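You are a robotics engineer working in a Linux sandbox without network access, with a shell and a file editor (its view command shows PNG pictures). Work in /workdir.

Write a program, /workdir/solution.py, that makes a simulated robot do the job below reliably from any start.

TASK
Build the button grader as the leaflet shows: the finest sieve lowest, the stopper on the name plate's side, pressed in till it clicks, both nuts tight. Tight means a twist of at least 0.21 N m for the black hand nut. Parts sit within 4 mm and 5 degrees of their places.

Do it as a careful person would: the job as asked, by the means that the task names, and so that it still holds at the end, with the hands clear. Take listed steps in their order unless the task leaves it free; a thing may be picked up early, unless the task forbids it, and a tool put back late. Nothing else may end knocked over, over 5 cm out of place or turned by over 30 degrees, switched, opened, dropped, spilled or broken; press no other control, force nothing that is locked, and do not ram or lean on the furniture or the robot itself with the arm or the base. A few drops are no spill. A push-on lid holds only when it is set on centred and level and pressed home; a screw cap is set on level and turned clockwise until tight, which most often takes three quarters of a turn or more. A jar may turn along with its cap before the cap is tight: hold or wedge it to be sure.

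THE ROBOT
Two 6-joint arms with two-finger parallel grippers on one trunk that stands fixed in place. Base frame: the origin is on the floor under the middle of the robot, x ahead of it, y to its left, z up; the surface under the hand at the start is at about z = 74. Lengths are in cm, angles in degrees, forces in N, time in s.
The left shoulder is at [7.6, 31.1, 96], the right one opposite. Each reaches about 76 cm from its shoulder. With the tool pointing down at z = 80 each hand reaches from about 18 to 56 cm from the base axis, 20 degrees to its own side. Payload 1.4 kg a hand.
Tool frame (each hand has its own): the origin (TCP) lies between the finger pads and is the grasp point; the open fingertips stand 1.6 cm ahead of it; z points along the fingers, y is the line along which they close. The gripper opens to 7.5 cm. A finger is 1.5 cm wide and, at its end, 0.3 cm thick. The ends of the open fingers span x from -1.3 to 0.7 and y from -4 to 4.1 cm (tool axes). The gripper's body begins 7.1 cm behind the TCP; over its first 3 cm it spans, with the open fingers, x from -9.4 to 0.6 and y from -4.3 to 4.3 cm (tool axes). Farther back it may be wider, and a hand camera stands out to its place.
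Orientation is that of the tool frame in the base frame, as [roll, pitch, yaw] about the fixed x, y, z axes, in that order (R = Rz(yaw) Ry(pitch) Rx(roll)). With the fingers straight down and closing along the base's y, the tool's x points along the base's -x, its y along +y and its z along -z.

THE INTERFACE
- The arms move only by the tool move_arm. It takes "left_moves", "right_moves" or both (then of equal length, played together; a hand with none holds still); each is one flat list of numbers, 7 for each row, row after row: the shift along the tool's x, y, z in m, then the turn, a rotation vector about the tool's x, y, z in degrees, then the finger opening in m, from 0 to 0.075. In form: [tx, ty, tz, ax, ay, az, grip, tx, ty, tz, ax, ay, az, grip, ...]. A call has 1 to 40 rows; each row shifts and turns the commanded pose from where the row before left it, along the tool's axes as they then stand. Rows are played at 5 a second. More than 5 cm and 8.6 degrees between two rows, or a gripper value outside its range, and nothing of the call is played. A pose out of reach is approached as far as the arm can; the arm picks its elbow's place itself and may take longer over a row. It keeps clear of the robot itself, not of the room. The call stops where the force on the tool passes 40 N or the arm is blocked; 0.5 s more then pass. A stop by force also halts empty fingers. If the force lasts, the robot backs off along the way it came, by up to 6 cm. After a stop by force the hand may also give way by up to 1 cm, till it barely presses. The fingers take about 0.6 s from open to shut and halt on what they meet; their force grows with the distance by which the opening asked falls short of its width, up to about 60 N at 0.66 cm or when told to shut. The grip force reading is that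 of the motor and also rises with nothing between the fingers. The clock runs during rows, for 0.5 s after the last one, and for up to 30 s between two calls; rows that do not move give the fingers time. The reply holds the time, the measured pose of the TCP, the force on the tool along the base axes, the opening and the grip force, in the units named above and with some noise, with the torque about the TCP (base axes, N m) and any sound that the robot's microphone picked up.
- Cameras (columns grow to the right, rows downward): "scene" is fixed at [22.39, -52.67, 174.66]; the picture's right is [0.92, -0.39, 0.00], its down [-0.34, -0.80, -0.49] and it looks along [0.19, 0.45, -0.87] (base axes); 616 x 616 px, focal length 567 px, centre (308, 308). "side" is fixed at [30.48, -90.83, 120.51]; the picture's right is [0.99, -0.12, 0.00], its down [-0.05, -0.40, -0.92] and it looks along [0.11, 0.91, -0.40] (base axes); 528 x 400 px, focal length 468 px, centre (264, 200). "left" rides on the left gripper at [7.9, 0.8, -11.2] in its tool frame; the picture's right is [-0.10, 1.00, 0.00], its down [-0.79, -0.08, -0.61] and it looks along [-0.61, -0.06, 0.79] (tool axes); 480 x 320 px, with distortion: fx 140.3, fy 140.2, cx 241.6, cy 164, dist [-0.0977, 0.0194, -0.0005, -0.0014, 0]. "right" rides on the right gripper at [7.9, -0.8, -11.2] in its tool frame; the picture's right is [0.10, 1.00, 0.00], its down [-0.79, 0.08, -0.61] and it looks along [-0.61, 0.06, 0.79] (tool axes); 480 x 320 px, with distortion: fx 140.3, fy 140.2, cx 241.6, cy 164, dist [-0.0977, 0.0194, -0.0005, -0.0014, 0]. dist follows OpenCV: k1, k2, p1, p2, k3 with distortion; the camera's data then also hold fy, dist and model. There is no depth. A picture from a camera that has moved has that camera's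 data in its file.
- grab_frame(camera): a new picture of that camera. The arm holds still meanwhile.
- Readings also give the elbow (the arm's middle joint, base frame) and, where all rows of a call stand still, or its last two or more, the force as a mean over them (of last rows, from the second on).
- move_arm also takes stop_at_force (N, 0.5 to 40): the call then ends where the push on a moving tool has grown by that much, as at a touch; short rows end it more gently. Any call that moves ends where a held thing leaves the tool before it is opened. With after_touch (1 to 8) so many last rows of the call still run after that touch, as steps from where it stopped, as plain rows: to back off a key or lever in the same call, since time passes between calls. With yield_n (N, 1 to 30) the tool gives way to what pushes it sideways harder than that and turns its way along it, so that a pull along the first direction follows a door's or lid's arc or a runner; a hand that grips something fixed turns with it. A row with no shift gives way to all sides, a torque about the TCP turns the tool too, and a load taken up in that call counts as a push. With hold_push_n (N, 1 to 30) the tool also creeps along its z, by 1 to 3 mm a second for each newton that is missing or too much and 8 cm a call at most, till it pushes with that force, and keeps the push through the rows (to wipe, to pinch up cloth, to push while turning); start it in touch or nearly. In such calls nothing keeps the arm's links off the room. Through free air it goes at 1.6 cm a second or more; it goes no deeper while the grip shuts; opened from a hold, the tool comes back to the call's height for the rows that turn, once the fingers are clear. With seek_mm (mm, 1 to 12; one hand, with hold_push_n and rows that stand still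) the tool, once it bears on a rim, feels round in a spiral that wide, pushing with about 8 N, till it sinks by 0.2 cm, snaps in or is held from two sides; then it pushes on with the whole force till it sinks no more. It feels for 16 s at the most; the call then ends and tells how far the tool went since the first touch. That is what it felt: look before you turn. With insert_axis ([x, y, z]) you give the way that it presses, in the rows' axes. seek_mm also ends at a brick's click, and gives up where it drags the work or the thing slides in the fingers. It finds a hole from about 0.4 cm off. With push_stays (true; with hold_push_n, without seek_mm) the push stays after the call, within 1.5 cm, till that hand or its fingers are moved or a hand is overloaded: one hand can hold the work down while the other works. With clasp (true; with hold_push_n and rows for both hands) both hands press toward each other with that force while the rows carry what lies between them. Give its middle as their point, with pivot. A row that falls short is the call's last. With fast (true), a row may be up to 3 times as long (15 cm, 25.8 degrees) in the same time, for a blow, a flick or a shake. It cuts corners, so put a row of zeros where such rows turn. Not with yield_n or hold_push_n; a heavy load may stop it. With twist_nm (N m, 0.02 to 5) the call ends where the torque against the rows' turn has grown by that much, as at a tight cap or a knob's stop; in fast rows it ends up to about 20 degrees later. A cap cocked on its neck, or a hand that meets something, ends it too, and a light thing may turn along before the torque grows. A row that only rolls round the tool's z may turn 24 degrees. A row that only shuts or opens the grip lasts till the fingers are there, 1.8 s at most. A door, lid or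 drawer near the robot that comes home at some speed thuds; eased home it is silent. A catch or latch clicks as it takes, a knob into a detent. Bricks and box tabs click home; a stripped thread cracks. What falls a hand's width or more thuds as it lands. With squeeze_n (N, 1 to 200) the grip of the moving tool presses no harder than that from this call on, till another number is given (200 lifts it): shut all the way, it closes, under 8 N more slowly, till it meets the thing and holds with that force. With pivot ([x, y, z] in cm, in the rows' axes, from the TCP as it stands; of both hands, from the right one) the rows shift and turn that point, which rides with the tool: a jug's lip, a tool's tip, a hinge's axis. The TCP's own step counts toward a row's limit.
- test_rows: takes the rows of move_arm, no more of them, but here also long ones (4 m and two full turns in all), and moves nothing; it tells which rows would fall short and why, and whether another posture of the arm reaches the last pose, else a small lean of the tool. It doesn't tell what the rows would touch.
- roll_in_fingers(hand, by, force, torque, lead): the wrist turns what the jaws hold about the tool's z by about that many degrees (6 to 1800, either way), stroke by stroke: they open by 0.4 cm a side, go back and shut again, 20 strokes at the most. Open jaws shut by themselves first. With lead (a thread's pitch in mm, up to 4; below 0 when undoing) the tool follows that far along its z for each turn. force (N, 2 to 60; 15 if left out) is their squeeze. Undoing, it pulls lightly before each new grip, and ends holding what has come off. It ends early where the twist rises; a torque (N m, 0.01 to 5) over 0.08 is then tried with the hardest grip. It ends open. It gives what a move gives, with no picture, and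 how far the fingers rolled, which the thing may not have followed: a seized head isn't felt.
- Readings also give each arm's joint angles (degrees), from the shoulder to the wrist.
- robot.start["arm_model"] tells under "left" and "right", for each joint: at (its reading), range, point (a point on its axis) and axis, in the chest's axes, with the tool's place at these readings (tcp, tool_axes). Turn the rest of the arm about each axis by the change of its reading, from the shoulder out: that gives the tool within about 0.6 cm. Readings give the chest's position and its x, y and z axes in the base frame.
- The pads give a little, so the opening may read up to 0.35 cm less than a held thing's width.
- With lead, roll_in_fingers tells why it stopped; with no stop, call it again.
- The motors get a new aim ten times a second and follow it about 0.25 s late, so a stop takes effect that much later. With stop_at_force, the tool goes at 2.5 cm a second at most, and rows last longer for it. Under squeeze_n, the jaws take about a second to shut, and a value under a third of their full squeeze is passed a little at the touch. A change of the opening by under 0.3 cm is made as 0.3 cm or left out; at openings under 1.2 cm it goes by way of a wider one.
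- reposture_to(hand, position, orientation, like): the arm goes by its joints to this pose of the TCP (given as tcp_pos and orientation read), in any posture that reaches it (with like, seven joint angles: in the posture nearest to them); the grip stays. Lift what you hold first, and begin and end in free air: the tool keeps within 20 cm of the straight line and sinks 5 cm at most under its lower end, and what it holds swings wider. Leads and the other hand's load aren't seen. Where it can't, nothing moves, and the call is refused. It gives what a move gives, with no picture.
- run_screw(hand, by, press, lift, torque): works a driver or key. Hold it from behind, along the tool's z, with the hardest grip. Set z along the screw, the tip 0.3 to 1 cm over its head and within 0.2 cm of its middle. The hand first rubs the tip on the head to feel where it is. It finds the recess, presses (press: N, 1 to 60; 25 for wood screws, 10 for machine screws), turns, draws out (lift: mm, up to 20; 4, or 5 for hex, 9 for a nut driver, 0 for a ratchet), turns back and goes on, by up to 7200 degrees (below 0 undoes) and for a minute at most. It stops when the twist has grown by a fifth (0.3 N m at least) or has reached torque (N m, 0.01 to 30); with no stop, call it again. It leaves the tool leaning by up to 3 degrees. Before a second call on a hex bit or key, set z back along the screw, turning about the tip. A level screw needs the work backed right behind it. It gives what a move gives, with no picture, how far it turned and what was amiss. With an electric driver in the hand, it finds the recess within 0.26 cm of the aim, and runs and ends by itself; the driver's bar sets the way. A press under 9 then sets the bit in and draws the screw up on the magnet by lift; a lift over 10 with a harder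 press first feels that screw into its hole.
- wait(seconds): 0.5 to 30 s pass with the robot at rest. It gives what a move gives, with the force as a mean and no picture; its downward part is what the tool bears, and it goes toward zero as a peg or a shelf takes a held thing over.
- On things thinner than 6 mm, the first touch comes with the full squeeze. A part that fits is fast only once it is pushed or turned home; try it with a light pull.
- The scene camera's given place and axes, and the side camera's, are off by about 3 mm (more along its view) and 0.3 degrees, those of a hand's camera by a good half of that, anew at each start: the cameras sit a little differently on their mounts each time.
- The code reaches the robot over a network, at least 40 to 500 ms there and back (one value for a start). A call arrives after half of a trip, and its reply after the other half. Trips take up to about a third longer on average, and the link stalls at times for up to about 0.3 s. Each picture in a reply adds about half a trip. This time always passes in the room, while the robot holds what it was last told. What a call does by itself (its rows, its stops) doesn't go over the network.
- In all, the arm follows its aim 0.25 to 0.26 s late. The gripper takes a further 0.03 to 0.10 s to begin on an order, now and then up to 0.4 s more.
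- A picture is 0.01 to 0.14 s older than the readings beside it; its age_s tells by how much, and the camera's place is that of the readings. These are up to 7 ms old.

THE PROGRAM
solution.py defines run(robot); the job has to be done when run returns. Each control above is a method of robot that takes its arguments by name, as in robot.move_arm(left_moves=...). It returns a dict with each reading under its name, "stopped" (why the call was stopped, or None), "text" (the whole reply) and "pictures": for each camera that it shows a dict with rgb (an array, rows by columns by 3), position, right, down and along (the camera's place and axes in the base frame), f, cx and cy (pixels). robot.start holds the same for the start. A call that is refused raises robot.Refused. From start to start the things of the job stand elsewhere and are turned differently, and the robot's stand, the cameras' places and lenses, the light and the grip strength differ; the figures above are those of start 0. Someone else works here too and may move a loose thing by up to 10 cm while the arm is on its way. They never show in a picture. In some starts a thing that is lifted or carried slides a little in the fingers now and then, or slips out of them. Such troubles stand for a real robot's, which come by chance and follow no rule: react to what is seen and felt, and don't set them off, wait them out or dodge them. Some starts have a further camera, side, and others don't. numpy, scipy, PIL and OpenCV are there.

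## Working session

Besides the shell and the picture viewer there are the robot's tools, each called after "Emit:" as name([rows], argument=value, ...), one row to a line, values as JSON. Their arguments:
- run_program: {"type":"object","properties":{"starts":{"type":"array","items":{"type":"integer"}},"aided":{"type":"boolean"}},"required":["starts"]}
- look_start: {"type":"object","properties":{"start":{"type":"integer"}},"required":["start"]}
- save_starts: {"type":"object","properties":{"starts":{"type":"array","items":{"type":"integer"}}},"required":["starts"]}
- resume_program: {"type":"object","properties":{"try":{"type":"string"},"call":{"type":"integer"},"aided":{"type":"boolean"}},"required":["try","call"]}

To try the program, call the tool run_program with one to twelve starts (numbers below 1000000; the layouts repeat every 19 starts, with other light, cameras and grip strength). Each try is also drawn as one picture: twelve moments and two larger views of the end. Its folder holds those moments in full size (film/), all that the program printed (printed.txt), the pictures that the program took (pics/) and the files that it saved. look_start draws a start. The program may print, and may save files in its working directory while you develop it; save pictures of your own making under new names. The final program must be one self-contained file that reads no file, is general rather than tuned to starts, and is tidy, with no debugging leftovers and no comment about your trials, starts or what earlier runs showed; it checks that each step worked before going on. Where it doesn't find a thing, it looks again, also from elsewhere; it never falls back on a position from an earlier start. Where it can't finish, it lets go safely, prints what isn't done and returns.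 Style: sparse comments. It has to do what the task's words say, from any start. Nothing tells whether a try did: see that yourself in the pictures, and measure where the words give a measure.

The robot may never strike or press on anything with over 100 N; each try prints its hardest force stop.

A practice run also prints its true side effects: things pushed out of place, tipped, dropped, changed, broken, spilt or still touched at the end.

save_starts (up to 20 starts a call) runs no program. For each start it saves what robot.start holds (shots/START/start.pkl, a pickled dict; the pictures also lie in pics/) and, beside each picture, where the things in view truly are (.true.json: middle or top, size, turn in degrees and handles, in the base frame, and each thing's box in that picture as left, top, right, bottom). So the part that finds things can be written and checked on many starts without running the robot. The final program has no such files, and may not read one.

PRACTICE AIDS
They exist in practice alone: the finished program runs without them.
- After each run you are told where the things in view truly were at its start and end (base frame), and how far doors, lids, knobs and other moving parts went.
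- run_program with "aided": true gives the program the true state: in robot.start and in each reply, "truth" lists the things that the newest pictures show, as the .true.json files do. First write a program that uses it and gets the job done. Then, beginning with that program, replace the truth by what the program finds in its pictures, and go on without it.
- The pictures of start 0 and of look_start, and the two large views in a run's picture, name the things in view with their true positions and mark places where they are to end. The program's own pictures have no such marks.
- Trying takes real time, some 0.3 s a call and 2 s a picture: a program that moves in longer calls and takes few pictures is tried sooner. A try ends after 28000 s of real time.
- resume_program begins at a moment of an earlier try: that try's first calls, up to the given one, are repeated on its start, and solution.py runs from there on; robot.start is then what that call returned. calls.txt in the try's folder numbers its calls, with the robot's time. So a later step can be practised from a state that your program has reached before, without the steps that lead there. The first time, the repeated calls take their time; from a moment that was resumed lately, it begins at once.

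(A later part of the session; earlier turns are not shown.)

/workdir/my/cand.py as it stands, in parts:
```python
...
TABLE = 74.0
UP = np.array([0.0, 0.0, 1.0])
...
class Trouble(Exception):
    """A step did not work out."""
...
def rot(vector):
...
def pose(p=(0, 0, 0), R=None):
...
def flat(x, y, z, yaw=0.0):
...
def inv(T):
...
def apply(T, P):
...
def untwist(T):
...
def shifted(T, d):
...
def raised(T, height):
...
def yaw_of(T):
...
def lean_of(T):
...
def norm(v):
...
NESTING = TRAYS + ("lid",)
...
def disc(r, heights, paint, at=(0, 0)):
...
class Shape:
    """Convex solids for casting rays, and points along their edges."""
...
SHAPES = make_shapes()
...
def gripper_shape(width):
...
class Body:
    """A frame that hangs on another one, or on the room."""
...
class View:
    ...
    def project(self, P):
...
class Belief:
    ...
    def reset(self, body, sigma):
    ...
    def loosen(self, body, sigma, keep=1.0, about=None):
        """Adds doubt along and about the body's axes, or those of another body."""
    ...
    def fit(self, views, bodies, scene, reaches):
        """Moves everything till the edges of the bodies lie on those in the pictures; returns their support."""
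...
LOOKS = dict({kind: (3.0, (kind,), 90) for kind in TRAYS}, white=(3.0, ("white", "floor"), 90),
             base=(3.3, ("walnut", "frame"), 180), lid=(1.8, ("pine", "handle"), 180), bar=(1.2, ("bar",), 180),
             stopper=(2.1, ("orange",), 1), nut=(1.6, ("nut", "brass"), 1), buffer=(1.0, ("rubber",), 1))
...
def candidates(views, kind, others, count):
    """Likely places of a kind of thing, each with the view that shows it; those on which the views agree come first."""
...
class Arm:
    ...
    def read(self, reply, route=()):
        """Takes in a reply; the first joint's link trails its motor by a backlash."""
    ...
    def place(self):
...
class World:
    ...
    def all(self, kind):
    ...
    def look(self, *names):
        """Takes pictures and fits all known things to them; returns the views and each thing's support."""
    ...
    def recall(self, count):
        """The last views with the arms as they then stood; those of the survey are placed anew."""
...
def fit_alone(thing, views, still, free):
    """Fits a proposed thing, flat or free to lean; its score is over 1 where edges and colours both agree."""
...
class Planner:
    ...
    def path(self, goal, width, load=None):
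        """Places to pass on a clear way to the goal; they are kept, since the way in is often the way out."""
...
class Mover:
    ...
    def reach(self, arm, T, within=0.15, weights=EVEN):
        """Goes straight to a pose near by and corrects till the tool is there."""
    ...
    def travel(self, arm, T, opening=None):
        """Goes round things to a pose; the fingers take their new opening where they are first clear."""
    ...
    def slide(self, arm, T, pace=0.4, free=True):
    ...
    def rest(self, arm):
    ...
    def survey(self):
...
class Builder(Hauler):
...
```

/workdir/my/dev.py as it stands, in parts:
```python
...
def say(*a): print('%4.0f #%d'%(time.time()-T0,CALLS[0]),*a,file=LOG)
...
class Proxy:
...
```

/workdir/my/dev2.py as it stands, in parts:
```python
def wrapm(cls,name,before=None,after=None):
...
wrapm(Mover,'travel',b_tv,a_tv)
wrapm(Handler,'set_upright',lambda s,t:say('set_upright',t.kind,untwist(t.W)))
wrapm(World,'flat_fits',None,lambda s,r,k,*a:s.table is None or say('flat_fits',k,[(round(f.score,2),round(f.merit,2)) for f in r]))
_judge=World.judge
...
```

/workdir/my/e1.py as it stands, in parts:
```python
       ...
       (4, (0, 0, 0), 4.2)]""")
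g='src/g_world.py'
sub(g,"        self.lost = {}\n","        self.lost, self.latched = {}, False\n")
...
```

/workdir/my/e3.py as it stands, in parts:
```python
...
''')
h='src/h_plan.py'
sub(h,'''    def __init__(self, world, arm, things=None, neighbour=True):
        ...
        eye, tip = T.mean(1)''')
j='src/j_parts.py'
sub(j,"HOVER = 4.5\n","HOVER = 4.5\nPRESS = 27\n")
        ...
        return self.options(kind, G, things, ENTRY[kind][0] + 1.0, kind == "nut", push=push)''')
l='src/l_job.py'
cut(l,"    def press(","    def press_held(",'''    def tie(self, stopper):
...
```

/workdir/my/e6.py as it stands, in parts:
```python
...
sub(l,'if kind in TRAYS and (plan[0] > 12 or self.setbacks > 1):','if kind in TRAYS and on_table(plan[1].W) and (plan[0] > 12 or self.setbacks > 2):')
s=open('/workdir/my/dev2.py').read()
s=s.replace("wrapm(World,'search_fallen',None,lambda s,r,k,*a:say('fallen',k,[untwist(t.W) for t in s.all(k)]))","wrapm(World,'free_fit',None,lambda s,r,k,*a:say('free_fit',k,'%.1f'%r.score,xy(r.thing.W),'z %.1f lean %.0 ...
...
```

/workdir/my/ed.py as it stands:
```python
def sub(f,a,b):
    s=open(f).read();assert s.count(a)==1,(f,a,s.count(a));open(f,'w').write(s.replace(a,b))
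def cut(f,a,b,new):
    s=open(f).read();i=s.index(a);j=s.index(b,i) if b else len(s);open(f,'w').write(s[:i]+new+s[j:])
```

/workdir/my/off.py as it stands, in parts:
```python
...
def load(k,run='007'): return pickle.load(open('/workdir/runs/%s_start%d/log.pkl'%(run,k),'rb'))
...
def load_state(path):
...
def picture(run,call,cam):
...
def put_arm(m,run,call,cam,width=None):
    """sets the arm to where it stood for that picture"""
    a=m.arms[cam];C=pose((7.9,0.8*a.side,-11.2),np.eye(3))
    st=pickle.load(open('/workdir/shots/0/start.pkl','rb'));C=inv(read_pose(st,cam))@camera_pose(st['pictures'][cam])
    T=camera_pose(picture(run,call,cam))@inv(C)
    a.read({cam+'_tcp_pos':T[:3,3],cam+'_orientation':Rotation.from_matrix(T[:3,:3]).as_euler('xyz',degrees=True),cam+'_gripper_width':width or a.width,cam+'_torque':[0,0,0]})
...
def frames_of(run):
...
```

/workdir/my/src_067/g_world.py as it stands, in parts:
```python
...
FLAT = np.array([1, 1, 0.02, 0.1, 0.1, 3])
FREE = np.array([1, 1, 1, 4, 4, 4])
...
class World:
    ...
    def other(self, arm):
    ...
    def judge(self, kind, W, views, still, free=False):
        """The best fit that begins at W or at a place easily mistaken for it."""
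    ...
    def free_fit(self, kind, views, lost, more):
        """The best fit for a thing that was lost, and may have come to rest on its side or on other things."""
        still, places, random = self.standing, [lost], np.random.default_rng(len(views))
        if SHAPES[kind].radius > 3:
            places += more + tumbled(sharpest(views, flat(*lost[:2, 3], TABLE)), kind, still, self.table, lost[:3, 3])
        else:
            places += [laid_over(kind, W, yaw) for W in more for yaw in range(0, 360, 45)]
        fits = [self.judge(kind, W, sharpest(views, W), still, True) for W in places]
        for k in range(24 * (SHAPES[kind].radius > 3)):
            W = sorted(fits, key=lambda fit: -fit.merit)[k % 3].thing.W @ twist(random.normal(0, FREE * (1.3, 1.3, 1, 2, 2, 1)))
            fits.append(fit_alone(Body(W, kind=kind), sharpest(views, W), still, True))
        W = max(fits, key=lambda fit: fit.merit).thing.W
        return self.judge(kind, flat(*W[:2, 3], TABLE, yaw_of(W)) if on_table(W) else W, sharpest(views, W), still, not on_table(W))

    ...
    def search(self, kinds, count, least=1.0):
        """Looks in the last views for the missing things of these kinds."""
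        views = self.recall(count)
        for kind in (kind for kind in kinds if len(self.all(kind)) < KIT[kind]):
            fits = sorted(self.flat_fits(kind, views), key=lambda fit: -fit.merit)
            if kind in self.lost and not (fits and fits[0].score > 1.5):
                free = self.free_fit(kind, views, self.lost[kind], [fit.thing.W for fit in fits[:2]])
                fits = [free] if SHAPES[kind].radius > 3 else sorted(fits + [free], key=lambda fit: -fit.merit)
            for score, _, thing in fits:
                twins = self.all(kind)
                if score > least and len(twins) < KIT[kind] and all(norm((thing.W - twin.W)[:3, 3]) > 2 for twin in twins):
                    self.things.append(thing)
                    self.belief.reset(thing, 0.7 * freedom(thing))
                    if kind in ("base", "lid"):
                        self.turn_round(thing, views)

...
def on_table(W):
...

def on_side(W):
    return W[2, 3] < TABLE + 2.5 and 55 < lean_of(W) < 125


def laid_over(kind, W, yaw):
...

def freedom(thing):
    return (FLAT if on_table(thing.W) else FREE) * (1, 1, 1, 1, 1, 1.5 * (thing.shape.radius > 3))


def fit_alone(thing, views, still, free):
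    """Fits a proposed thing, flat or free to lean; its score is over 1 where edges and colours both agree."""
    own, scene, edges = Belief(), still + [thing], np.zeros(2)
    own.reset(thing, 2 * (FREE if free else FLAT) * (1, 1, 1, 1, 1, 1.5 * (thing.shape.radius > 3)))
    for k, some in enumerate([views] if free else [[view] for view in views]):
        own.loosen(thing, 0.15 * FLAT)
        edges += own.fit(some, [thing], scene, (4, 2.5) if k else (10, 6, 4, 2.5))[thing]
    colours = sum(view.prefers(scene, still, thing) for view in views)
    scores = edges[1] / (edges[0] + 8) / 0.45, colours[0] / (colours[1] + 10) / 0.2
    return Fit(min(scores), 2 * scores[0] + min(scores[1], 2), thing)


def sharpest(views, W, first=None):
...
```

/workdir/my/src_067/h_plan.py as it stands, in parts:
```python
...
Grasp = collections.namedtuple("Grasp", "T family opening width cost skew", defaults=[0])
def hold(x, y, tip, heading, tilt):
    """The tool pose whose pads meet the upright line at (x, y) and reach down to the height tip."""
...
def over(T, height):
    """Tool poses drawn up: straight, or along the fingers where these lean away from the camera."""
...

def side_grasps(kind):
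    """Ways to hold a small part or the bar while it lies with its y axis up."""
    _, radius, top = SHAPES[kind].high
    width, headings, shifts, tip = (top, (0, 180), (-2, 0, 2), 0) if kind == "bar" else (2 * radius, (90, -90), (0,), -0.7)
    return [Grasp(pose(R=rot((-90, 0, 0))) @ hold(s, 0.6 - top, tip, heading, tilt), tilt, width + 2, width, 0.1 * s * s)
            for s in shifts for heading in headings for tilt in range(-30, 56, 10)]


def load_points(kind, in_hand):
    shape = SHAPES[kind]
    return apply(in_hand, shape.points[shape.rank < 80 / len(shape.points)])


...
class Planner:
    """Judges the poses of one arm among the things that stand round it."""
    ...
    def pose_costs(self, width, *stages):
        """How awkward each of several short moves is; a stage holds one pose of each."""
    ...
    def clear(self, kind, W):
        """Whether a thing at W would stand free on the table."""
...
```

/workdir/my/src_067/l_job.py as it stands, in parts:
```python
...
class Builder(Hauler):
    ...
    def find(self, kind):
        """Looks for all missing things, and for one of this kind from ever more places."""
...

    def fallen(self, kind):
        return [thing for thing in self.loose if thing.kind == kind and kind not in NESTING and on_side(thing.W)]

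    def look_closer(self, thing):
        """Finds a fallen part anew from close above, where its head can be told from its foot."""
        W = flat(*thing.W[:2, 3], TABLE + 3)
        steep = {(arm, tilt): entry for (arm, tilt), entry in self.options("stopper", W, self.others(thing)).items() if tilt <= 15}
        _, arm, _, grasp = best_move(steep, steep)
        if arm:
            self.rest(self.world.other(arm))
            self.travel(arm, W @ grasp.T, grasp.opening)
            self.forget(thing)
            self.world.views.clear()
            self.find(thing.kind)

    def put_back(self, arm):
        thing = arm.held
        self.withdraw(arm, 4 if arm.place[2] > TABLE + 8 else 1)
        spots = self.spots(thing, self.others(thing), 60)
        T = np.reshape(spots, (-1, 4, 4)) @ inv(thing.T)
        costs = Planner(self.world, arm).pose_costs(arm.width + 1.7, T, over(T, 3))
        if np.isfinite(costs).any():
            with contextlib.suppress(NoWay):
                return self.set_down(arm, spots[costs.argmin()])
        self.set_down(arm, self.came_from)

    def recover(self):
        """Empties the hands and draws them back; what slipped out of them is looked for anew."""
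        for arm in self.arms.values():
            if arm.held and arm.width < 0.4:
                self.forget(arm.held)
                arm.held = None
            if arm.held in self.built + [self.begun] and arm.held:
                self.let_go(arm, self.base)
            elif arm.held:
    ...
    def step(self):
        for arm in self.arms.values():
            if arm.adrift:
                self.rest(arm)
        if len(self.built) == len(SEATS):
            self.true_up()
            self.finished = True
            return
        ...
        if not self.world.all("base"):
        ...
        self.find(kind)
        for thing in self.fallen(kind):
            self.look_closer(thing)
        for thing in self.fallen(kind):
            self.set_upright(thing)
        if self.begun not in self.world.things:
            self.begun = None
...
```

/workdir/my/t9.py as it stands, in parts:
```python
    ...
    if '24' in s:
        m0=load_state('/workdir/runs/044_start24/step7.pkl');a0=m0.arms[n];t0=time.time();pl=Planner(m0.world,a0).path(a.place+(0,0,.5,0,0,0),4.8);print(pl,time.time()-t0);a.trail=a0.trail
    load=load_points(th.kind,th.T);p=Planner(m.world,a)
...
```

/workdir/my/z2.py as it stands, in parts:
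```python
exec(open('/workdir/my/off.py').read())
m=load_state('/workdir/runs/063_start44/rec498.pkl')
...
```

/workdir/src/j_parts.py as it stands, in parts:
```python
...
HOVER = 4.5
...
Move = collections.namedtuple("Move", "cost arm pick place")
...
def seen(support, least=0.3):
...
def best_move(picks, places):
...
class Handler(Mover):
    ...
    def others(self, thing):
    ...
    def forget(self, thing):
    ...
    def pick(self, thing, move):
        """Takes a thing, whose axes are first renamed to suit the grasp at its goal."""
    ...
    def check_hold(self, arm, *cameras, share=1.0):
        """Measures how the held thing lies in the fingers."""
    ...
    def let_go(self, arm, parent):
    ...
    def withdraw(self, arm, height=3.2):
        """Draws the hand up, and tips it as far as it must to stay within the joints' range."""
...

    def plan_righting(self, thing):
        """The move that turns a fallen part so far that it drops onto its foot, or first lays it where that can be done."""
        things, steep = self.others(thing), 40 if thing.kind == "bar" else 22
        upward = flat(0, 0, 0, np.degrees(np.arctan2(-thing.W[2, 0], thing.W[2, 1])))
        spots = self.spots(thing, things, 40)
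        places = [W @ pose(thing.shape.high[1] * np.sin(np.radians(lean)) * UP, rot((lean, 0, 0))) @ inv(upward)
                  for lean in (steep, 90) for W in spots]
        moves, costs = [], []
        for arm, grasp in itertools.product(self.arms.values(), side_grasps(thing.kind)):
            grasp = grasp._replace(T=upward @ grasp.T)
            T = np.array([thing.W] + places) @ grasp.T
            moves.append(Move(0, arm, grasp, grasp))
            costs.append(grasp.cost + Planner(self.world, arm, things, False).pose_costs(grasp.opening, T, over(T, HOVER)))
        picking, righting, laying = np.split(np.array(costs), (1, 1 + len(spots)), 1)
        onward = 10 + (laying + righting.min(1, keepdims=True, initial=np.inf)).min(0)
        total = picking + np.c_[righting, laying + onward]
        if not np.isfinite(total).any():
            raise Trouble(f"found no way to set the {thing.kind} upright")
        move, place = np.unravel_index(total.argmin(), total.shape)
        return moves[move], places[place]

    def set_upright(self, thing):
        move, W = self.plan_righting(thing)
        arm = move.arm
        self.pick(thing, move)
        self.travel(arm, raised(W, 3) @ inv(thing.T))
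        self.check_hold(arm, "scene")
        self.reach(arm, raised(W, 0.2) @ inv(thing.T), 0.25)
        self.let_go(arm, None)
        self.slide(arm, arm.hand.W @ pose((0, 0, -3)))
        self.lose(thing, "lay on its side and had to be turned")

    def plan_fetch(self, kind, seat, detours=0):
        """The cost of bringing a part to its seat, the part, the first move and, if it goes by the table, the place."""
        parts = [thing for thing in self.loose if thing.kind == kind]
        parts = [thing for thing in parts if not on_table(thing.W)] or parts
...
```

```bash
cd /workdir; grep -n "STOPPED\|TROUBLE\|heard" runs/067_start192/log.txt | cut -c1-130; awk '/== stopper/{f=1} f' runs/067_start192/log.txt | grep -v "reach\|TEXT stops\|STATE" | sed 's/np.float64//g' | cut -c1-175 | head -48
```

```text
36: 146 #70 STOPPED stopped in row 6 (left hand): the held thing left the tool; the commanded pose is now the measured one
38: 146 #70 TROUBLE a move was stopped: stopped in row 6 (left hand): the held thing left the tool; the commanded pose is now the 
75: 204 #118 STOPPED stopped in row 4 (left hand): the held thing left the tool; the commanded pose is now the measured one
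77: 204 #118 TROUBLE a move was stopped: stopped in row 4 (left hand): the held thing left the tool; the commanded pose is now the
229: 581 #341 STOPPED stopped in row 38 (left hand): the held thing left the tool; the commanded pose is now the measured one
231: 581 #341 TROUBLE a move was stopped: stopped in row 38 (left hand): the held thing left the tool; the commanded pose is now t
264: 727 #388 TROUBLE the stopper is not where it was
312: 818 #461 TROUBLE the stopper does not sit in its place
320: 844 #484 TROUBLE the stopper does not sit in its place
328: 869 #507 TROUBLE the stopper does not sit in its place
336: 895 #531 TROUBLE the stopper does not sit in its place
344: 918 #553 TROUBLE the stopper does not sit in its place
 722 #386 == stopper
 723 #386 pick stopper [ 34.   23.3 165.9] left 4.0 25
 727 #388   sight stopper [43.  0.] rel [-10.86 -17.34   0.05  -0.13   0.01  30.15] TRUE [-14.11 -20.78   0.09] 34.0 180  
 727 #388 TROUBLE the stopper is not where it was
 727 #388 recover
 730 #391 == stopper
 737 #394 flat_fits stopper [((1.46), (4.9)), ((1.45), (4.9))]
 738 #394     judge -3.06 -3.05 [33.97 23.3  74.01] axis [0. 0. 1.]
 738 #394     judge 1.21 4.42 [34.15 29.07 75.31] axis [ 0.22 -0.94 -0.26]
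 739 #394     judge 1.30 4.59 [33.53 28.76 75.08] axis [ 0.74 -0.66 -0.08]
 739 #394     judge 1.33 4.66 [33.19 27.96 75.1 ] axis [ 1.   -0.02 -0.09]
 739 #394     judge 1.16 4.29 [33.51 27.15 75.09] axis [ 0.74  0.67 -0.06]
 740 #394     judge 1.18 4.20 [34.43 26.73 75.26] axis [-0.    0.99 -0.13]
 740 #394     judge 1.41 4.78 [35.32 27.05 75.1 ] axis [-0.69  0.72 -0.13]
 740 #394     judge 1.53 5.07 [35.62 27.89 75.23] axis [-0.99  0.03 -0.13]
 741 #394     judge 1.41 4.82 [35.31 28.67 75.18] axis [-0.8  -0.59 -0.07]
 741 #394     judge 1.24 4.49 [34.15 29.07 75.31] axis [ 0.22 -0.94 -0.26]
 742 #394     judge 1.29 4.59 [33.53 28.76 75.09] axis [ 0.74 -0.67 -0.08]
 744 #394     judge 1.32 4.63 [33.17 27.93 75.13] axis [ 1.   0.  -0.1]
 744 #394     judge 1.15 4.26 [33.49 27.15 75.12] axis [ 0.73  0.68 -0.06]
 744 #394     judge 1.16 4.20 [34.45 26.72 75.24] axis [ 0.02  0.99 -0.16]
 745 #394     judge 1.45 4.87 [35.35 27.05 75.12] axis [-0.68  0.71 -0.16]
 745 #394     judge 1.54 5.08 [35.65 27.88 75.2 ] axis [-0.99  0.03 -0.13]
 745 #394     judge 1.39 4.78 [35.33 28.66 75.16] axis [-0.81 -0.58 -0.07]
 745 #394     judge 1.51 5.03 [35.59 27.88 75.32] axis [-0.98  0.03 -0.18]
 745 #394 free_fit stopper 1.5 [ 35.6  27.9 -91.8] z 75.3 lean 101
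 745 #394 search []
 751 #398 flat_fits stopper [((1.72), (5.44))]
 751 #398 search []
 752 #398 pick stopper [34.3 27.9  0. ] left 4.9 20
 754 #400   sight stopper [44. 39.] rel [-13.71 -20.91   0.02  -0.11   0.06  74.25] TRUE [-14.11 -20.78   0.09] 34.0 180  
 756 #402   sight stopper [42. 32.] rel [-13.72 -20.91   0.02  -0.11   0.06  74.24] TRUE [-14.11 -20.78   0.09] 34.0 180  
 758 #406   width 2.67
 758 #407   sight stopper [32. 23.] rel [-13.73 -20.83   0.02  -0.1    0.07  74.24] TRUE [-14.05 -20.7    0.09] 38.0 179  
 760 #409   sight stopper [31. 25.] rel [-13.75 -20.83   4.14   0.8    0.35  74.26] TRUE [-14.05 -20.7    4.19] 38.0 179 hand [-0.01  0.05  0.05  0.33 -0.49 -0.04]
 760 #409 enter
 766 #412   sight stopper [51. 32.] rel [ 0.14 -2.86 20.31 -0.63 -0.34 -0.1 ] TRUE [ 0.08 -2.78 20.69] -36.0 179 hand [-0.    0.16 -0.14 -0.22 -0.56 -0.04]
 771 #417   sight stopper [34. 20.] rel [ 0.09 -3.04 20.26 -1.11 -0.16 -1.29] TRUE [ 0.1  -2.92 20.59] -37.0 179 hand [-0.    0.16 -0.12 -0.19 -0.64 -0.04]
 773 #419   sight stopper [36. 17.] rel [ 0.06 -2.95 19.4  -2.12 -0.86 -1.05] TRUE [ 0.02 -2.86 19.69] -37.0 178 hand [-0.01  0.16 -0.14 -0.02 -1.   -0.04]
 773 #419 entered
 776 #421   sight stopper [35. 14.] rel [ 0.08 -2.95 19.39  0.58 -0.33 -0.28] TRUE [ 0.1  -2.92 19.69] -36.0 179 hand [-0.01  0.15 -0.15  0.3  -1.45 -0.04]
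 791 #434 let_go
 797 #439   sight stopper [41. 26.] rel [ 0.21 -2.91 19.2  -0.19  0.34  0.17] TRUE [ 0.1  -2.92 19.69] -35.0 177  
 818 #461   sight stopper [69. 58.] rel [ 0.2  -2.92 19.19 -0.1   0.48  0.16] TRUE [ 0.19 -2.98 19.69] -35.0 173  
 818 #461 TROUBLE the stopper does not sit in its place
 818 #461 recover
 823 #464 == stopper
 826 #466   sight stopper [33. 25.] rel [ 0.19 -2.96 19.3  -0.08  0.71  0.17] TRUE [ 0.19 -2.98 19.69] -35.0 173  
```

```bash
cd /workdir; sed -n 215,262p runs/067_start192/log.txt | grep -v "reach\|TEXT stops\|STATE" | sed 's/np.float64//g' | cut -c1-175; cd runs/067_start192; python3 - <<'E'
import cv2,numpy as np,glob
fs=['o0398_left.jpg','o0400_left.jpg','o0402_left.jpg','o0409_left.jpg']
ims=[]
for f in fs:
    im=cv2.imread(f)
    ims.append(cv2.resize(im[170:390,380:580],None,fx=1.5,fy=1.5,interpolation=cv2.INTER_CUBIC))
import re
# an upright stopper for comparison
L=open('../067_start193/log.txt').read();L=L[L.index('== stopper'):]
cs=re.findall(r'#(\d+)   sight stopper',L)[:4];row=[]
for c in cs:
    im=cv2.imread(glob.glob('../067_start193/o%04d_[lr]*.jpg'%int(c))[0]);row.append(cv2.resize(im[170:390,380:580],None,fx=1.5,fy=1.5,interpolation=cv2.INTER_CUBIC))
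cv2.imwrite('/workdir/my/a.png',np.vstack([np.hstack(ims),np.hstack(row)]))
E
```

```text
 518 #311   width 1.39
 560 #328   sight base [727. 624.] rel [  35.3    2.9 -144.3] [  39.3    8.3 -156. ]  
 560 #328 pulled True wanted [  34.96    2.72 -144.45] got [  35.3    2.9 -144.3]
 560 #328   stack true [  34.8    3.2 -144. ] [-0.1 -0.1] [-0.2 -0.1] [-0.2 -0.2] [-0.3 -0.2] [-0.3 -0.3] [21.1 10.6] est [0.03 0.01] [-0.18 -0.13] [-0.14 -0.18] [-0.26 -0.19]
 564 #328 pulls [] [  35.3     2.86 -144.27] [  35.3     2.86 -144.27] [0.75 0.75]
 565 #328 pick lid [50.1 38.7 77.8] left 1.7 (0, 0, 0)
 570 #331   sight lid [225. 164.] rel [ -32.87  -20.41    0.02    0.12    0.   -138.2 ] TRUE [-33.04 -20.12  -0.25] -138.0 0  
 573 #333   sight lid [227. 168.] rel [ -32.91  -20.41    0.02    0.11   -0.01 -138.14] TRUE [-33.04 -20.12  -0.25] -138.0 0  
 574 #337   width 2.12
 575 #338   sight lid [198. 157.] rel [ -32.84  -20.49    0.01    0.13   -0.05 -138.45] TRUE [-33.02 -20.26  -0.15] -139.0 0  
 576 #340   sight lid [197. 166.] rel [ -32.6   -20.53    3.8     0.92   -0.45 -138.23] TRUE [-32.71 -20.36   3.45] -139.0 1 hand [ 0.05  0.    0.02 -0.3  -0.06 -0.12]
 576 #340 nest
 581 #341 STOPPED stopped in row 38 (left hand): the held thing left the tool; the commanded pose is now the measured one
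 581 #341 TEXT stopped in row 38 (left hand): the held thing left the tool; the commanded pose is now the measured one
 581 #341 TROUBLE a move was stopped: stopped in row 38 (left hand): the held thing left the tool; the commanded pose is now the measured one
 581 #341 recover
 585 #347 == lid
 605 #350 flat_fits lid [((1.26), (4.52)), ((0.64), (2.5)), ((0.99), (3.98)), ((-1.35), (-0.92)), ((-1.43), (-0.91)), ((1.35), (4.71)), ((-1.35), (-0.98)), ((-1.87), (-1.53)),
 661 #350 free_fit lid 1.8 [ 35.9  22.3 -52.6] z 75.7 lean 20
 662 #350 search []
 664 #350 pulls [] [  35.29    2.87 -144.27] [  35.29    2.87 -144.27] [0.74 0.74]
 664 #350 pick lid [ 35.9  22.3 -52.6] left 2.2 (10, 0, 0)
 672 #353   sight lid [274. 230.] rel [-11.93 -15.41   1.73 -16.62  16.34  90.7 ] TRUE [-11.98 -14.78   1.35] 92.0 21  
 675 #356   sight lid [258. 214.] rel [-11.9  -15.38   1.72 -16.4   16.3   90.71] TRUE [-11.98 -14.78   1.35] 92.0 21  
 677 #359   width 2.12
 679 #360   sight lid [203. 167.] rel [-11.93 -15.39   1.69 -16.6   15.86  90.76] TRUE [-11.98 -14.78   1.35] 92.0 21  
 682 #362   sight lid [202. 171.] rel [-11.89 -14.73   5.39 -16.88  16.08  90.71] TRUE [-12.01 -14.14   5.05] 91.0 21 hand [ 0.11  0.02 -0.07 -0.31 -0.29 -0.09]
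 682 #362 nest
 695 #366   sight lid [347. 299.] rel [-0.26 -0.24 19.98 -0.51 -0.62  0.06] TRUE [-0.24 -0.32 19.75] 0.0 0 hand [ 0.21  0.01 -0.33 -0.46 -1.11 -0.12]
 700 #371   sight lid [356. 306.] rel [-0.74  0.09 19.85  1.89  2.54 -0.42] TRUE [-0.7  -0.11 19.55] -1.0 4 hand [ 0.21  0.01 -0.36 -0.46 -1.17 -0.11]
 709 #375   sight lid [350. 303.] rel [-0.23 -0.37 18.42  0.5   0.06  0.02] TRUE [-0.21 -0.46 18.25] 0.0 1 hand [ 0.22  0.01 -0.37 -0.4  -1.11 -0.09]
 709 #375   stack true [  34.8    3.2 -144. ] [-0.1 -0.1] [-0.2 -0.1] [-0.2 -0.2] [-0.3 -0.2] [-0.3 -0.3] [21.1 10.6] est [0.03 0.02] [-0.16 -0.11] [-0.15 -0.17] [-0.23 -0.17]
 717 #382   sight lid [350. 305.] rel [ 0.08 -0.06 18.36  0.05 -0.09 -0.05] TRUE [ 0.08 -0.06 18.15] 0.0 0 hand [ 0.26  0.02 -0.39 -0.42 -1.26 -0.12]
 717 #382   stack true [  34.8    3.2 -144. ] [-0.1 -0.1] [0. 0.] [0. 0.] [0.1 0. ] [0.1 0. ] [21.1 10.6] est [-0.02  0.02] [0.02 0.05] [0.06 0.07] [0.1  0.11] [0.13 0.11] [ 0
 717 #382 nested
 717 #382 let_go
 722 #386   sight lid [423. 364.] rel [ 0.07 -0.04 18.29 -0.17  0.   -0.12] TRUE [ 0.08 -0.06 18.05] 0.0 0  
 722 #386 == stopper
 723 #386 pick stopper [ 34.   23.3 165.9] left 4.0 25
```

View /workdir/my/a.png

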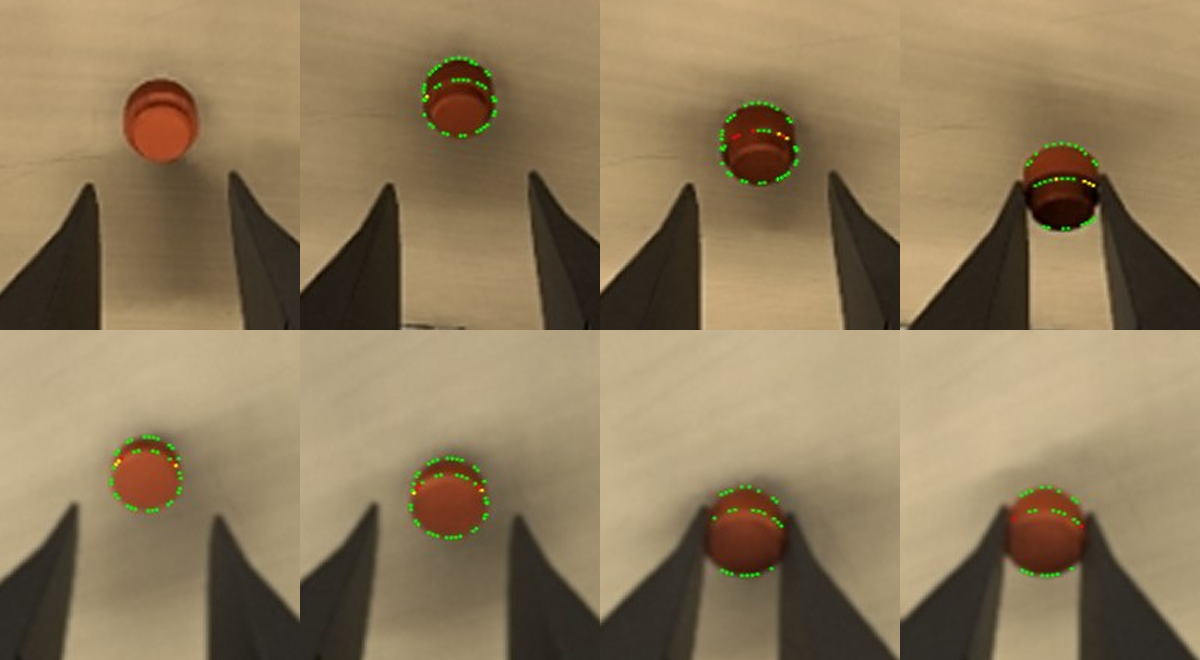

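```bash
cd /workdir; export OMP_NUM_THREADS=1 OPENBLAS_NUM_THREADS=1; nproc; cat > my/z3.py <<'E'
exec(open('/workdir/my/off.py').read())
import re,os
from multiprocessing import Pool
def job(a):
    run,state,calls,label=a
    out=[]
    try:
        m=load_state('/workdir/runs/%s/%s.pkl'%(run,state));fr=dict(frames_of(run))
        for c in calls:
            cam=fr[c]
            if cam=='scene': c-=1;cam=fr[c]
            put_arm(m,run,c,cam,4.8)
            class R:
                def grab_frame(camera): return {'pictures':{cam:picture(run,c,cam)},'text':''}
            m.world.robot=R
            st=m.world.all('stopper');m.world.things=[t for t in m.world.things if t.kind!='stopper']
            m.world.look(cam);v=m.world.recall(1)[0];still=m.world.standing
            cand=[W for _,W in candidates([v],'stopper',still,2)]
            W=min(cand,key=lambda W:norm((W-m.arms[cam].hand.W)[:2,3]))
            out.append(dict(run=run,call=c,label=label,tilt=m.arms[cam].place[4],W=W,rgb=v.rgb.astype(np.uint8),cam=v.camera.W,focal=v.focal,centre=v.centre,dist=v.dist,light=v.light,
                robot=[(b.W,None) for b in v.robot[:2]],hand=m.arms[cam].hand.W,still=[(b.kind,b.W) for b in still]))
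    except Exception as e: print(run,'fail',repr(e)[:80])
    return out
jobs=[('067_start192','step7_1',[397,400,402],1)]
for d in sorted(glob.glob('/workdir/runs/05[267]_*')+glob.glob('/workdir/runs/067_*')):
    run=d.split('/')[-1]
    if run=='067_start192' or not os.path.exists(d+'/step7.pkl'): continue
    L=open(d+'/log.txt').read();L=L[L.index('== stopper'):]
    if 'width' not in L: continue
    L=L[:L.index('width')]
    if 'TROUBLE' in L: continue
    jobs.append((run,'step7',[int(c) for c in re.findall(r'#(\d+)   sight stopper',L)[:2]],0))
with Pool(4) as p: data=sum(p.map(job,jobs),[])
pickle.dump(data,open('/workdir/my/stop.pkl','wb'));print(len(data),[ (d['call'],round(d['tilt'])) for d in data if d['label']])
E
python3 my/z3.py 2>&1 | tail
```

```text
1
067_start194 fail ValueError('min() iterable argument is empty')
052_start102 fail ValueError('min() iterable argument is empty')
052_start103 fail ValueError('min() iterable argument is empty')
052_start99 fail ValueError('min() iterable argument is empty')
056_start126 fail ValueError('min() iterable argument is empty')
057_start154 fail ValueError('min() iterable argument is empty')
057_start156 fail ValueError('min() iterable argument is empty')
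067_start200 fail ValueError('min() iterable argument is empty')
067_start202 fail ValueError('min() iterable argument is empty')
30 [(397, 5)]
```

```bash
cd /workdir; export OMP_NUM_THREADS=1 OPENBLAS_NUM_THREADS=1; python3 - <<'E'
import sys; sys.path.insert(0,'my')
from ed import *
sub('my/z3.py','''            cand=[W for _,W in candidates([v],'stopper',still,2)]
            W=min(cand,key=lambda W:norm((W-m.arms[cam].hand.W)[:2,3]))
''','''            W=flat(34.3,27.9,TABLE) if label else flat(*m.arms[cam].hand.W[:2,3],TABLE)
            W=fit_alone(Body(W,kind='stopper'),[v],still,False).thing.W
''')
sub('my/z3.py','with Pool(4) as p: data=sum(p.map(job,jobs),[])','data=sum(map(job,jobs),[])')
sub('my/z3.py',"robot=[(b.W,None) for b in v.robot[:2]],","")
E
python3 my/z3.py 2>&1 | tail -4; cat > my/z4.py <<'E'
exec(open('/workdir/my/off.py').read())
data=pickle.load(open('/workdir/my/stop.pkl','rb'))
def view(d):
    v=object.__new__(View);v.camera=Body(d['cam']);v.light=d['light'];v.rgb=np.float32(d['rgb']);v.focal=d['focal'];v.centre=d['centre'];v.dist=d['dist']
    v.robot=[Body(d['hand'],shape=gripper_shape(4.8))];return v
def test(name):
    res=[]
    for d in data:
        v=view(d);still=[Body(W,kind=k) for k,W in d['still']];top=SHAPES['stopper'].high[2]
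        a=fit_alone(Body(d['W'],kind='stopper'),[v],still,False)
        b=fit_alone(Body(d['W']@pose((0,0,top),rot((180,0,0))),kind='stopper'),[v],still,False)
        res.append((d['label'],d['tilt'],a.merit,b.merit))
    r=np.array(res);up=r[r[:,0]==0];dn=r[r[:,0]==1]
    print(name,'upright: merit %.2f'%up[:,2].mean(),'diff pct',np.percentile(up[:,3]-up[:,2],[0,10,50,90,97,100]),'inverted',dn[:,1:].round(2).tolist())
    return r
if __name__=='__main__':
    r=test('now')
    for rs,zs,top in ((1.17,0.8,2.02),(1.17,0.9,2.1),(1.1,0.9,2.15)):
        SHAPES['stopper']=Shape([disc(1.48,(zs,top),'orange'),disc(rs,(0,zs),'orange')]);test((rs,zs,top))
E
python3 my/z4.py
```

```text
85 [(397, 5), (400, 20), (402, 20)]
now upright: merit 4.56 diff pct [-1.49 -1.2  -0.92 -0.42 -0.26 -0.16] inverted [[5.38, 5.42, 5.33], [19.98, 4.41, 4.47], [19.8, 3.7, 4.03]]
(1.17, 0.8, 2.02) upright: merit 4.48 diff pct [-1.4  -1.2  -0.77 -0.46 -0.31 -0.2 ] inverted [[5.38, 5.42, 5.57], [19.98, 4.25, 4.92], [19.8, 3.64, 4.01]]
(1.17, 0.9, 2.1) upright: merit 4.33 diff pct [-1.6  -1.16 -0.75 -0.38 -0.26 -0.22] inverted [[5.38, 5.46, 5.5], [19.98, 4.17, 4.75], [19.8, 3.51, 3.93]]
(1.1, 0.9, 2.15) upright: merit 4.38 diff pct [-1.42 -1.14 -0.8  -0.36 -0.25 -0.12] inverted [[5.38, 5.39, 5.37], [19.98, 4.19, 4.5], [19.8, 3.63, 4.13]]
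```

```bash
cd /workdir; export OMP_NUM_THREADS=1 OPENBLAS_NUM_THREADS=1; cat > my/z5.py <<'E'
exec(open('/workdir/my/z4.py').read().split("if __name__")[0])
SHAPES['stopper']=Shape([disc(1.48,(0.8,2.02),'orange'),disc(1.17,(0,0.8),'orange')])
r=test('x');up=r[r[:,0]==0]
for t in range(-30,56,5):
    k=np.abs(up[:,1]-t)<2.5
    if k.any(): print(t,np.sort(up[k,3]-up[k,2]).round(1))
ims=[]
for d in sorted(data,key=lambda d:-d['tilt'])[:12:2]+[d for d in data if d['label']]+sorted(data,key=lambda d:d['tilt'])[:6:2]:
    v=view(d);u=v.project(apply(d['W'],(0,0,1.1))).astype(int)
    im=cv2.resize(np.pad(d['rgb'],((30,30),(30,30),(0,0)))[u[1]+8:u[1]+52,u[0]+8:u[0]+52,::-1],None,fx=5,fy=5,interpolation=cv2.INTER_CUBIC);cv2.putText(im,'%d %d'%(d['tilt'],d['label']),(2,14),0,.5,(0,0,0));ims.append(im)
cv2.imwrite('/workdir/my/a.png',np.vstack([np.hstack(ims[:6]),np.hstack(ims[6:])]))
E
python3 my/z5.py
```

```text
x upright: merit 4.48 diff pct [-1.4  -1.2  -0.77 -0.46 -0.31 -0.2 ] inverted [[5.38, 5.42, 5.57], [19.98, 4.25, 4.92], [19.8, 3.64, 4.01]]
-5 [-1.2 -1.1 -1.  -0.9 -0.7 -0.6]
5 [-1.1 -1.1 -1.1 -1.  -0.9 -0.9 -0.7 -0.6]
15 [-0.7 -0.4 -0.3 -0.2]
20 [-0.9 -0.8 -0.8 -0.8 -0.8 -0.8 -0.8 -0.7 -0.6 -0.6 -0.6 -0.6 -0.6 -0.6 -0.5 -0.4 -0.4 -0.2]
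25 [-1.3 -1.1 -0.9 -0.9 -0.9 -0.9 -0.9 -0.8 -0.8 -0.7 -0.7 -0.7 -0.7 -0.6 -0.6 -0.5 -0.5 -0.5 -0.5 -0.4]
30 [-0.8 -0.8 -0.7 -0.7 -0.6 -0.3]
35 [-1.4 -1.3 -1.2 -1.1 -0.7 -0.7]
40 [-1.4 -1.4 -1.3 -1.2 -1.2 -1.2 -1.2 -1.  -1.  -1.  -0.9 -0.9 -0.8 -0.6]
```

View /workdir/my/a.png

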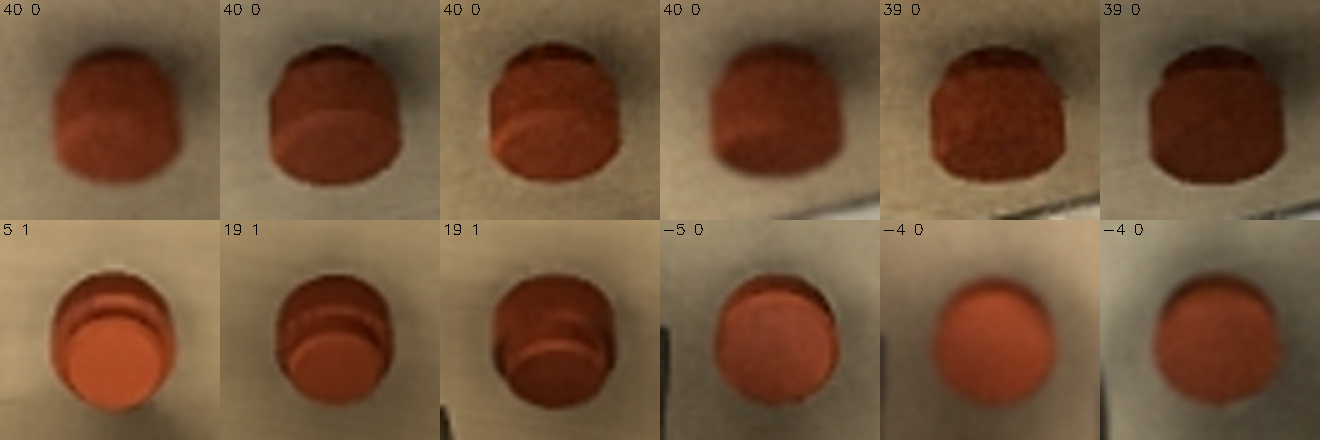

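```bash
cd /workdir; export OMP_NUM_THREADS=1 OPENBLAS_NUM_THREADS=1; cp -r src my/src_067b; python3 - <<'E'
import sys; sys.path.insert(0,'my')
from ed import *
cut('src/g_world.py','def on_side(W):','def freedom(','''def fallen(W):
    return W[2, 3] < TABLE + 3 and lean_of(W) > 55


def tipped_over(kind, lean):
    """A part tipped about its x axis, against the spot on which it rests."""
    _, radius, top = SHAPES[kind].high
    return pose((radius * np.sin(np.radians(lean)) + top * max(-np.cos(np.radians(lean)), 0)) * UP, rot((lean, 0, 0)))


def attitudes(kind, W):
    """The ways in which a small part can rest where it is seen."""
    middle, ways = SHAPES[kind].middle, [(0, 0)] + [(yaw, 90) for yaw in range(0, 360, 45)] + [(0, 180)] * (kind == "stopper")
    poses = [flat(0, 0, TABLE, yaw) @ tipped_over(kind, lean) for yaw, lean in ways]
    return [shifted(T, (apply(W, middle) - apply(T, middle)) * (1, 1, 0)) for T in poses]


''')
sub('src/g_world.py','''            places += [laid_over(kind, W, yaw) for W in more for yaw in range(0, 360, 45)]''','''            places += [T for W in more[:1] + [lost] for T in attitudes(kind, W)]''')
sub('src/g_world.py','''        return self.judge(kind, flat(*W[:2, 3], TABLE, yaw_of(W)) if on_table(W) else W, sharpest(views, W), still, not on_table(W))''',
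'''        start = flat(*W[:2, 3], TABLE, yaw_of(W)) if on_table(W) else W
        return self.judge(kind, start, sharpest(views, W), still, not on_table(W))''')
sub('src/g_world.py','''            if kind in self.lost and not (fits and fits[0].score > 1.5):''','''            if kind in self.lost and (kind == "stopper" or not fits or fits[0].score <= 1.5):''')
sub('src/g_world.py','''                fits = [free] if SHAPES[kind].radius > 3 else sorted(fits + [free], key=lambda fit: -fit.merit)''',
'''                fits = [free] if SHAPES[kind].radius > 3 else [free] + fits if fallen(free.thing.W) else fits + [free]''')
cut('src/h_plan.py','def side_grasps(kind):','def load_points(','''def fallen_grasps(kind, lean):
    """Ways to hold a small part or the bar that lies tipped over."""
    (_, radius, top), W = SHAPES[kind].high, tipped_over(kind, lean)
    _, y, z = apply(W, (0, 0, top - 0.6))
    width, headings, shifts = (top, (0, 180), (-2, 0, 2)) if kind == "bar" else (2 * radius, (90, -90), (0,))
    tip = z if kind == "bar" else max(z - 0.7, 0.2)
    return [Grasp(inv(W) @ hold(s, y, tip, heading, tilt), tilt, width + 2, width, 0.1 * s * s)
            for s in shifts for heading in headings for tilt in range(-30, 56, 10)]


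''')
cut('src/j_parts.py','    def plan_righting(self, thing):','    def plan_fetch(','''    def plan_righting(self, thing):
        """The move that turns a fallen part so far that it tips on toward its foot, or first lays it where that can be done."""
        kind, things, period = thing.kind, self.others(thing), LOOKS[thing.kind][2]
        if lean_of(thing.W) > 135:
            now, then, yaws = 180, 105, range(0, 360, max(period, 15))
        else:
            upward = np.degrees(np.arctan2(-thing.W[2, 0], thing.W[2, 1]))
            now, then, yaws = 90, 40 if kind == "bar" else 22, [period * round(upward / period)]
        spots, ways = self.spots(thing, things, 40), list(itertools.product(self.arms.values(), fallen_grasps(kind, now)))
        places = np.array([W @ tipped_over(kind, lean) for lean in (then, now) for W in spots]
                          + [thing.W @ flat(0, 0, 0, yaw) for yaw in yaws])
        costs = [grasp.cost + Planner(self.world, arm, things, False).pose_costs(
            grasp.opening, places @ grasp.T, over(places @ grasp.T, HOVER)) for arm, grasp in ways]
        righting, laying, picking = np.split(np.array(costs), (len(spots), 2 * len(spots)), 1)
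        onward = 10 + (laying + righting.min(1, keepdims=True, initial=np.inf)).min(0)
        total = picking.min(1, keepdims=True) + np.c_[righting, laying + onward]
        if not np.isfinite(total).any():
            raise Trouble(f"found no way to set the {kind} upright")
        way, place = np.unravel_index(total.argmin(), total.shape)
        arm, grasp = ways[way]
        return Move(0, arm, grasp._replace(T=flat(0, 0, 0, yaws[picking[way].argmin()]) @ grasp.T), grasp), places[place]

    def turn_over(self, thing):
        move, W = self.plan_righting(thing)
        arm = move.arm
        self.pick(thing, move)
        self.travel(arm, raised(W, 3) @ inv(thing.T))
        self.check_hold(arm, "scene")
        self.reach(arm, raised(W, 0.25) @ inv(thing.T), 0.25)
        self.let_go(arm, None)
        self.slide(arm, arm.hand.W @ pose((0, 0, -3)))
        self.withdraw(arm)
        self.forget(thing)

''')
cut('src/l_job.py','    def fallen(self, kind):','    def put_back(','''    def look_closer(self, thing):
        """Finds a part anew from close above and from low down, where its head can be told from its foot."""
        W = flat(*apply(thing.W, thing.shape.middle)[:2], TABLE + 3)
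        options = self.options("stopper", W, self.others(thing))
        self.world.views.clear()
        for tilts in (range(-30, 15), range(30, 45)):
            some = {(arm, tilt): entry for (arm, tilt), entry in options.items() if tilt in tilts}
            _, arm, _, grasp = best_move(some, some)
            if arm:
                with contextlib.suppress(NoWay):
                    self.rest(self.world.other(arm))
                    self.travel(arm, W @ grasp.T, grasp.opening)
                    self.world.look(arm.name)
        self.forget(thing)
        self.find(thing.kind)

    def stand_up(self, kind):
        """Turns a part that has been knocked over back onto its foot; a stopper that has moved may stand on its head."""
        for _ in range(5):
            for thing in self.loose:
                if thing.kind == kind and (fallen(thing.W) or kind == "stopper" and kind in self.world.lost and on_table(thing.W)):
                    self.look_closer(thing)
            things = [thing for thing in self.loose if thing.kind == kind and fallen(thing.W)]
            if not things:
                return
            print(f"The {kind} has fallen over.")
            self.turn_over(things[0])
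            self.find(kind)
        raise Trouble(f"the {kind} would not stand up")

''')
sub('src/l_job.py','''        for thing in self.fallen(kind):
            self.look_closer(thing)
        for thing in self.fallen(kind):
            self.set_upright(thing)
''','''        if kind not in NESTING:
            self.stand_up(kind)
''')
sub('my/dev2.py',"wrapm(Handler,'set_upright',lambda s,t:say('set_upright',t.kind,untwist(t.W)))","wrapm(Handler,'turn_over',lambda s,t:say('turn_over',t.kind,untwist(t.W)))\nwrapm(Builder,'look_closer',lambda s,t:say('look_closer',t.kind))")
sub('my/dev2.py',"[(round(f.score,2),round(f.merit,2)) for f in r]","['%.2f/%.2f'%f[:2] for f in r[:4]]")
E
cat > my/z6.py <<'E'
exec(open('/workdir/my/z4.py').read().split("if __name__")[0])
import itertools
res=[]
for run,g in itertools.groupby(data,key=lambda d:d['run']):
    g=list(g);views=[view(d) for d in g];still=[Body(W,kind=k) for k,W in g[0]['still']]
    fits=[fit_alone(Body(T,kind='stopper'),views,still,True) for T in attitudes('stopper',g[0]['W'])]
    m=np.array([f.merit for f in fits]);res.append((g[0]['label'],g[0]['tilt'],m[0],m[1:9].max()-m[0],m[9]-m[0]))
r=np.array(res);print(r[r[:,0]==1]);up=r[r[:,0]==0];print(len(up));print(up[np.argsort(-up[:,3:].max(1))][:8]);print(np.median(up,0))
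E
python3 my/z6.py; my/res.sh 067_start192 step7_1 8
```

```text
[[1.   5.38 5.08 0.07 0.16]]
41
[[ 0.   -4.16  4.27  0.51 -0.82]
 [ 0.   29.67  3.92  0.4  -0.69]
 [ 0.   19.32  4.36  0.34 -0.88]
 [ 0.   30.05  3.8   0.25 -0.85]
 [ 0.   19.92  4.89  0.22 -0.58]
 [ 0.   20.53  4.98  0.21 -0.44]
 [ 0.   40.56  3.29  0.14 -1.1 ]
 [ 0.   24.01  4.8   0.13 -0.58]]
[ 0.   24.56  4.98 -0.09 -0.78]
067_start192
 730 #391 STATE step7_1
```

```bash
cd /workdir; export OMP_NUM_THREADS=1 OPENBLAS_NUM_THREADS=1; python3 - <<'E'
import sys; sys.path.insert(0,'my')
from ed import *
sub('src/g_world.py','''    own.reset(thing, 2 * (FREE if free else FLAT) * (1, 1, 1, 1, 1, 1.5 * (thing.shape.radius > 3)))
    for k, some in enumerate([views] if free else [[view] for view in views]):
        own.loosen(thing, 0.15 * FLAT)
''','''    level = thing if free else Body(pose(thing.W[:3, 3]))
    turns = 1.5 if thing.shape.radius > 3 else 3 * (45 < lean_of(thing.W) < 135 and not free)
    own.reset(thing, np.zeros(6))
    own.loosen(thing, 2 * (FREE if free else FLAT) * (1, 1, 1, 1, 1, turns), about=level)
    for k, some in enumerate([views] if free else [[view] for view in views]):
        own.loosen(thing, 0.15 * FLAT, about=level)
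''')
s=open('src/j_parts.py').read();i=s.index('    def plan_righting');j=s.index('    def turn_over')
f=s[i:j].replace('def plan_righting(self, thing)','def forced(self, thing)').replace('        spots, ways =','''        if lean_of(thing.W) < 45: now, then, yaws = 0, 75, range(0, 360, 15)
        else: then = 160
        spots, ways =''')
import textwrap
open('my/r3.py','w').write(textwrap.dedent(f)+'''
DATA=[]
def tilt_now(m):
    t=[t for t in (m.robot.truth or []) if t['name']=='orange stopper'];return t[0].get('tilt') if t else None
_lc=Builder.look_closer
def lc(m,thing):
    _lc(m,thing);st=m.world.all('stopper')
    vs=m.world.recall(8)
    DATA.append(dict(tilt=tilt_now(m),W=st[0].W,still=[(b.kind,b.W) for b in m.world.standing if b.kind!='stopper'],
        views=[dict(rgb=v.rgb.astype(np.uint8),cam=v.camera.W,focal=v.focal,centre=v.centre,dist=v.dist,light=v.light,hands=[b.W for b in v.robot[:2]]) for v in vs]))
    pickle.dump(DATA,open('data.pkl','wb'));print('true',tilt_now(m),'judged %.0f'%lean_of(st[0].W),end='; ')
Builder.look_closer=lc
def run(robot):
    m=Builder(Proxy(robot))
    try:
        m.survey();m.find('base');m.base=m.world.all('base')[0];m.find('stopper');own=Handler.plan_righting
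        for k in range(2):
            m.look_closer(m.world.all('stopper')[0]);th=m.world.all('stopper')[0]
            if lean_of(th.W)>135: break
            Handler.plan_righting=forced
            m.turn_over(th);Handler.plan_righting=own;m.find('stopper')
        m.stand_up('stopper')
    except Exception: say(traceback.format_exc());print(traceback.format_exc()[-200:])
    m.robot.truth=None;m.world.robot.grab_frame(camera='scene');print('END',tilt_now(m))
''')
E
python3 - <<'E'
import re
s=open('/workdir/my/z6.py').read().replace("views,still,True)","views,still,False)")
open('/workdir/my/z6b.py','w').write(s)
E
python3 my/z6b.py; ./mk.sh my/r3.py
```

```text
[[ 1.    5.38  5.14 -0.19  0.03]]
41
[[ 0.   30.05  3.77  0.27 -0.83]
 [ 0.   -4.16  4.22  0.2  -0.83]
 [ 0.   20.03  3.33  0.07 -0.6 ]
 [ 0.   19.32  4.41  0.04 -0.86]
 [ 0.   24.84  4.71 -0.03 -0.72]
 [ 0.   24.95  3.46 -0.03 -0.74]
 [ 0.   24.01  4.88 -0.03 -0.85]
 [ 0.   40.29  4.33 -0.1  -1.1 ]]
[ 0.   24.56  4.99 -0.32 -1.1 ]
```

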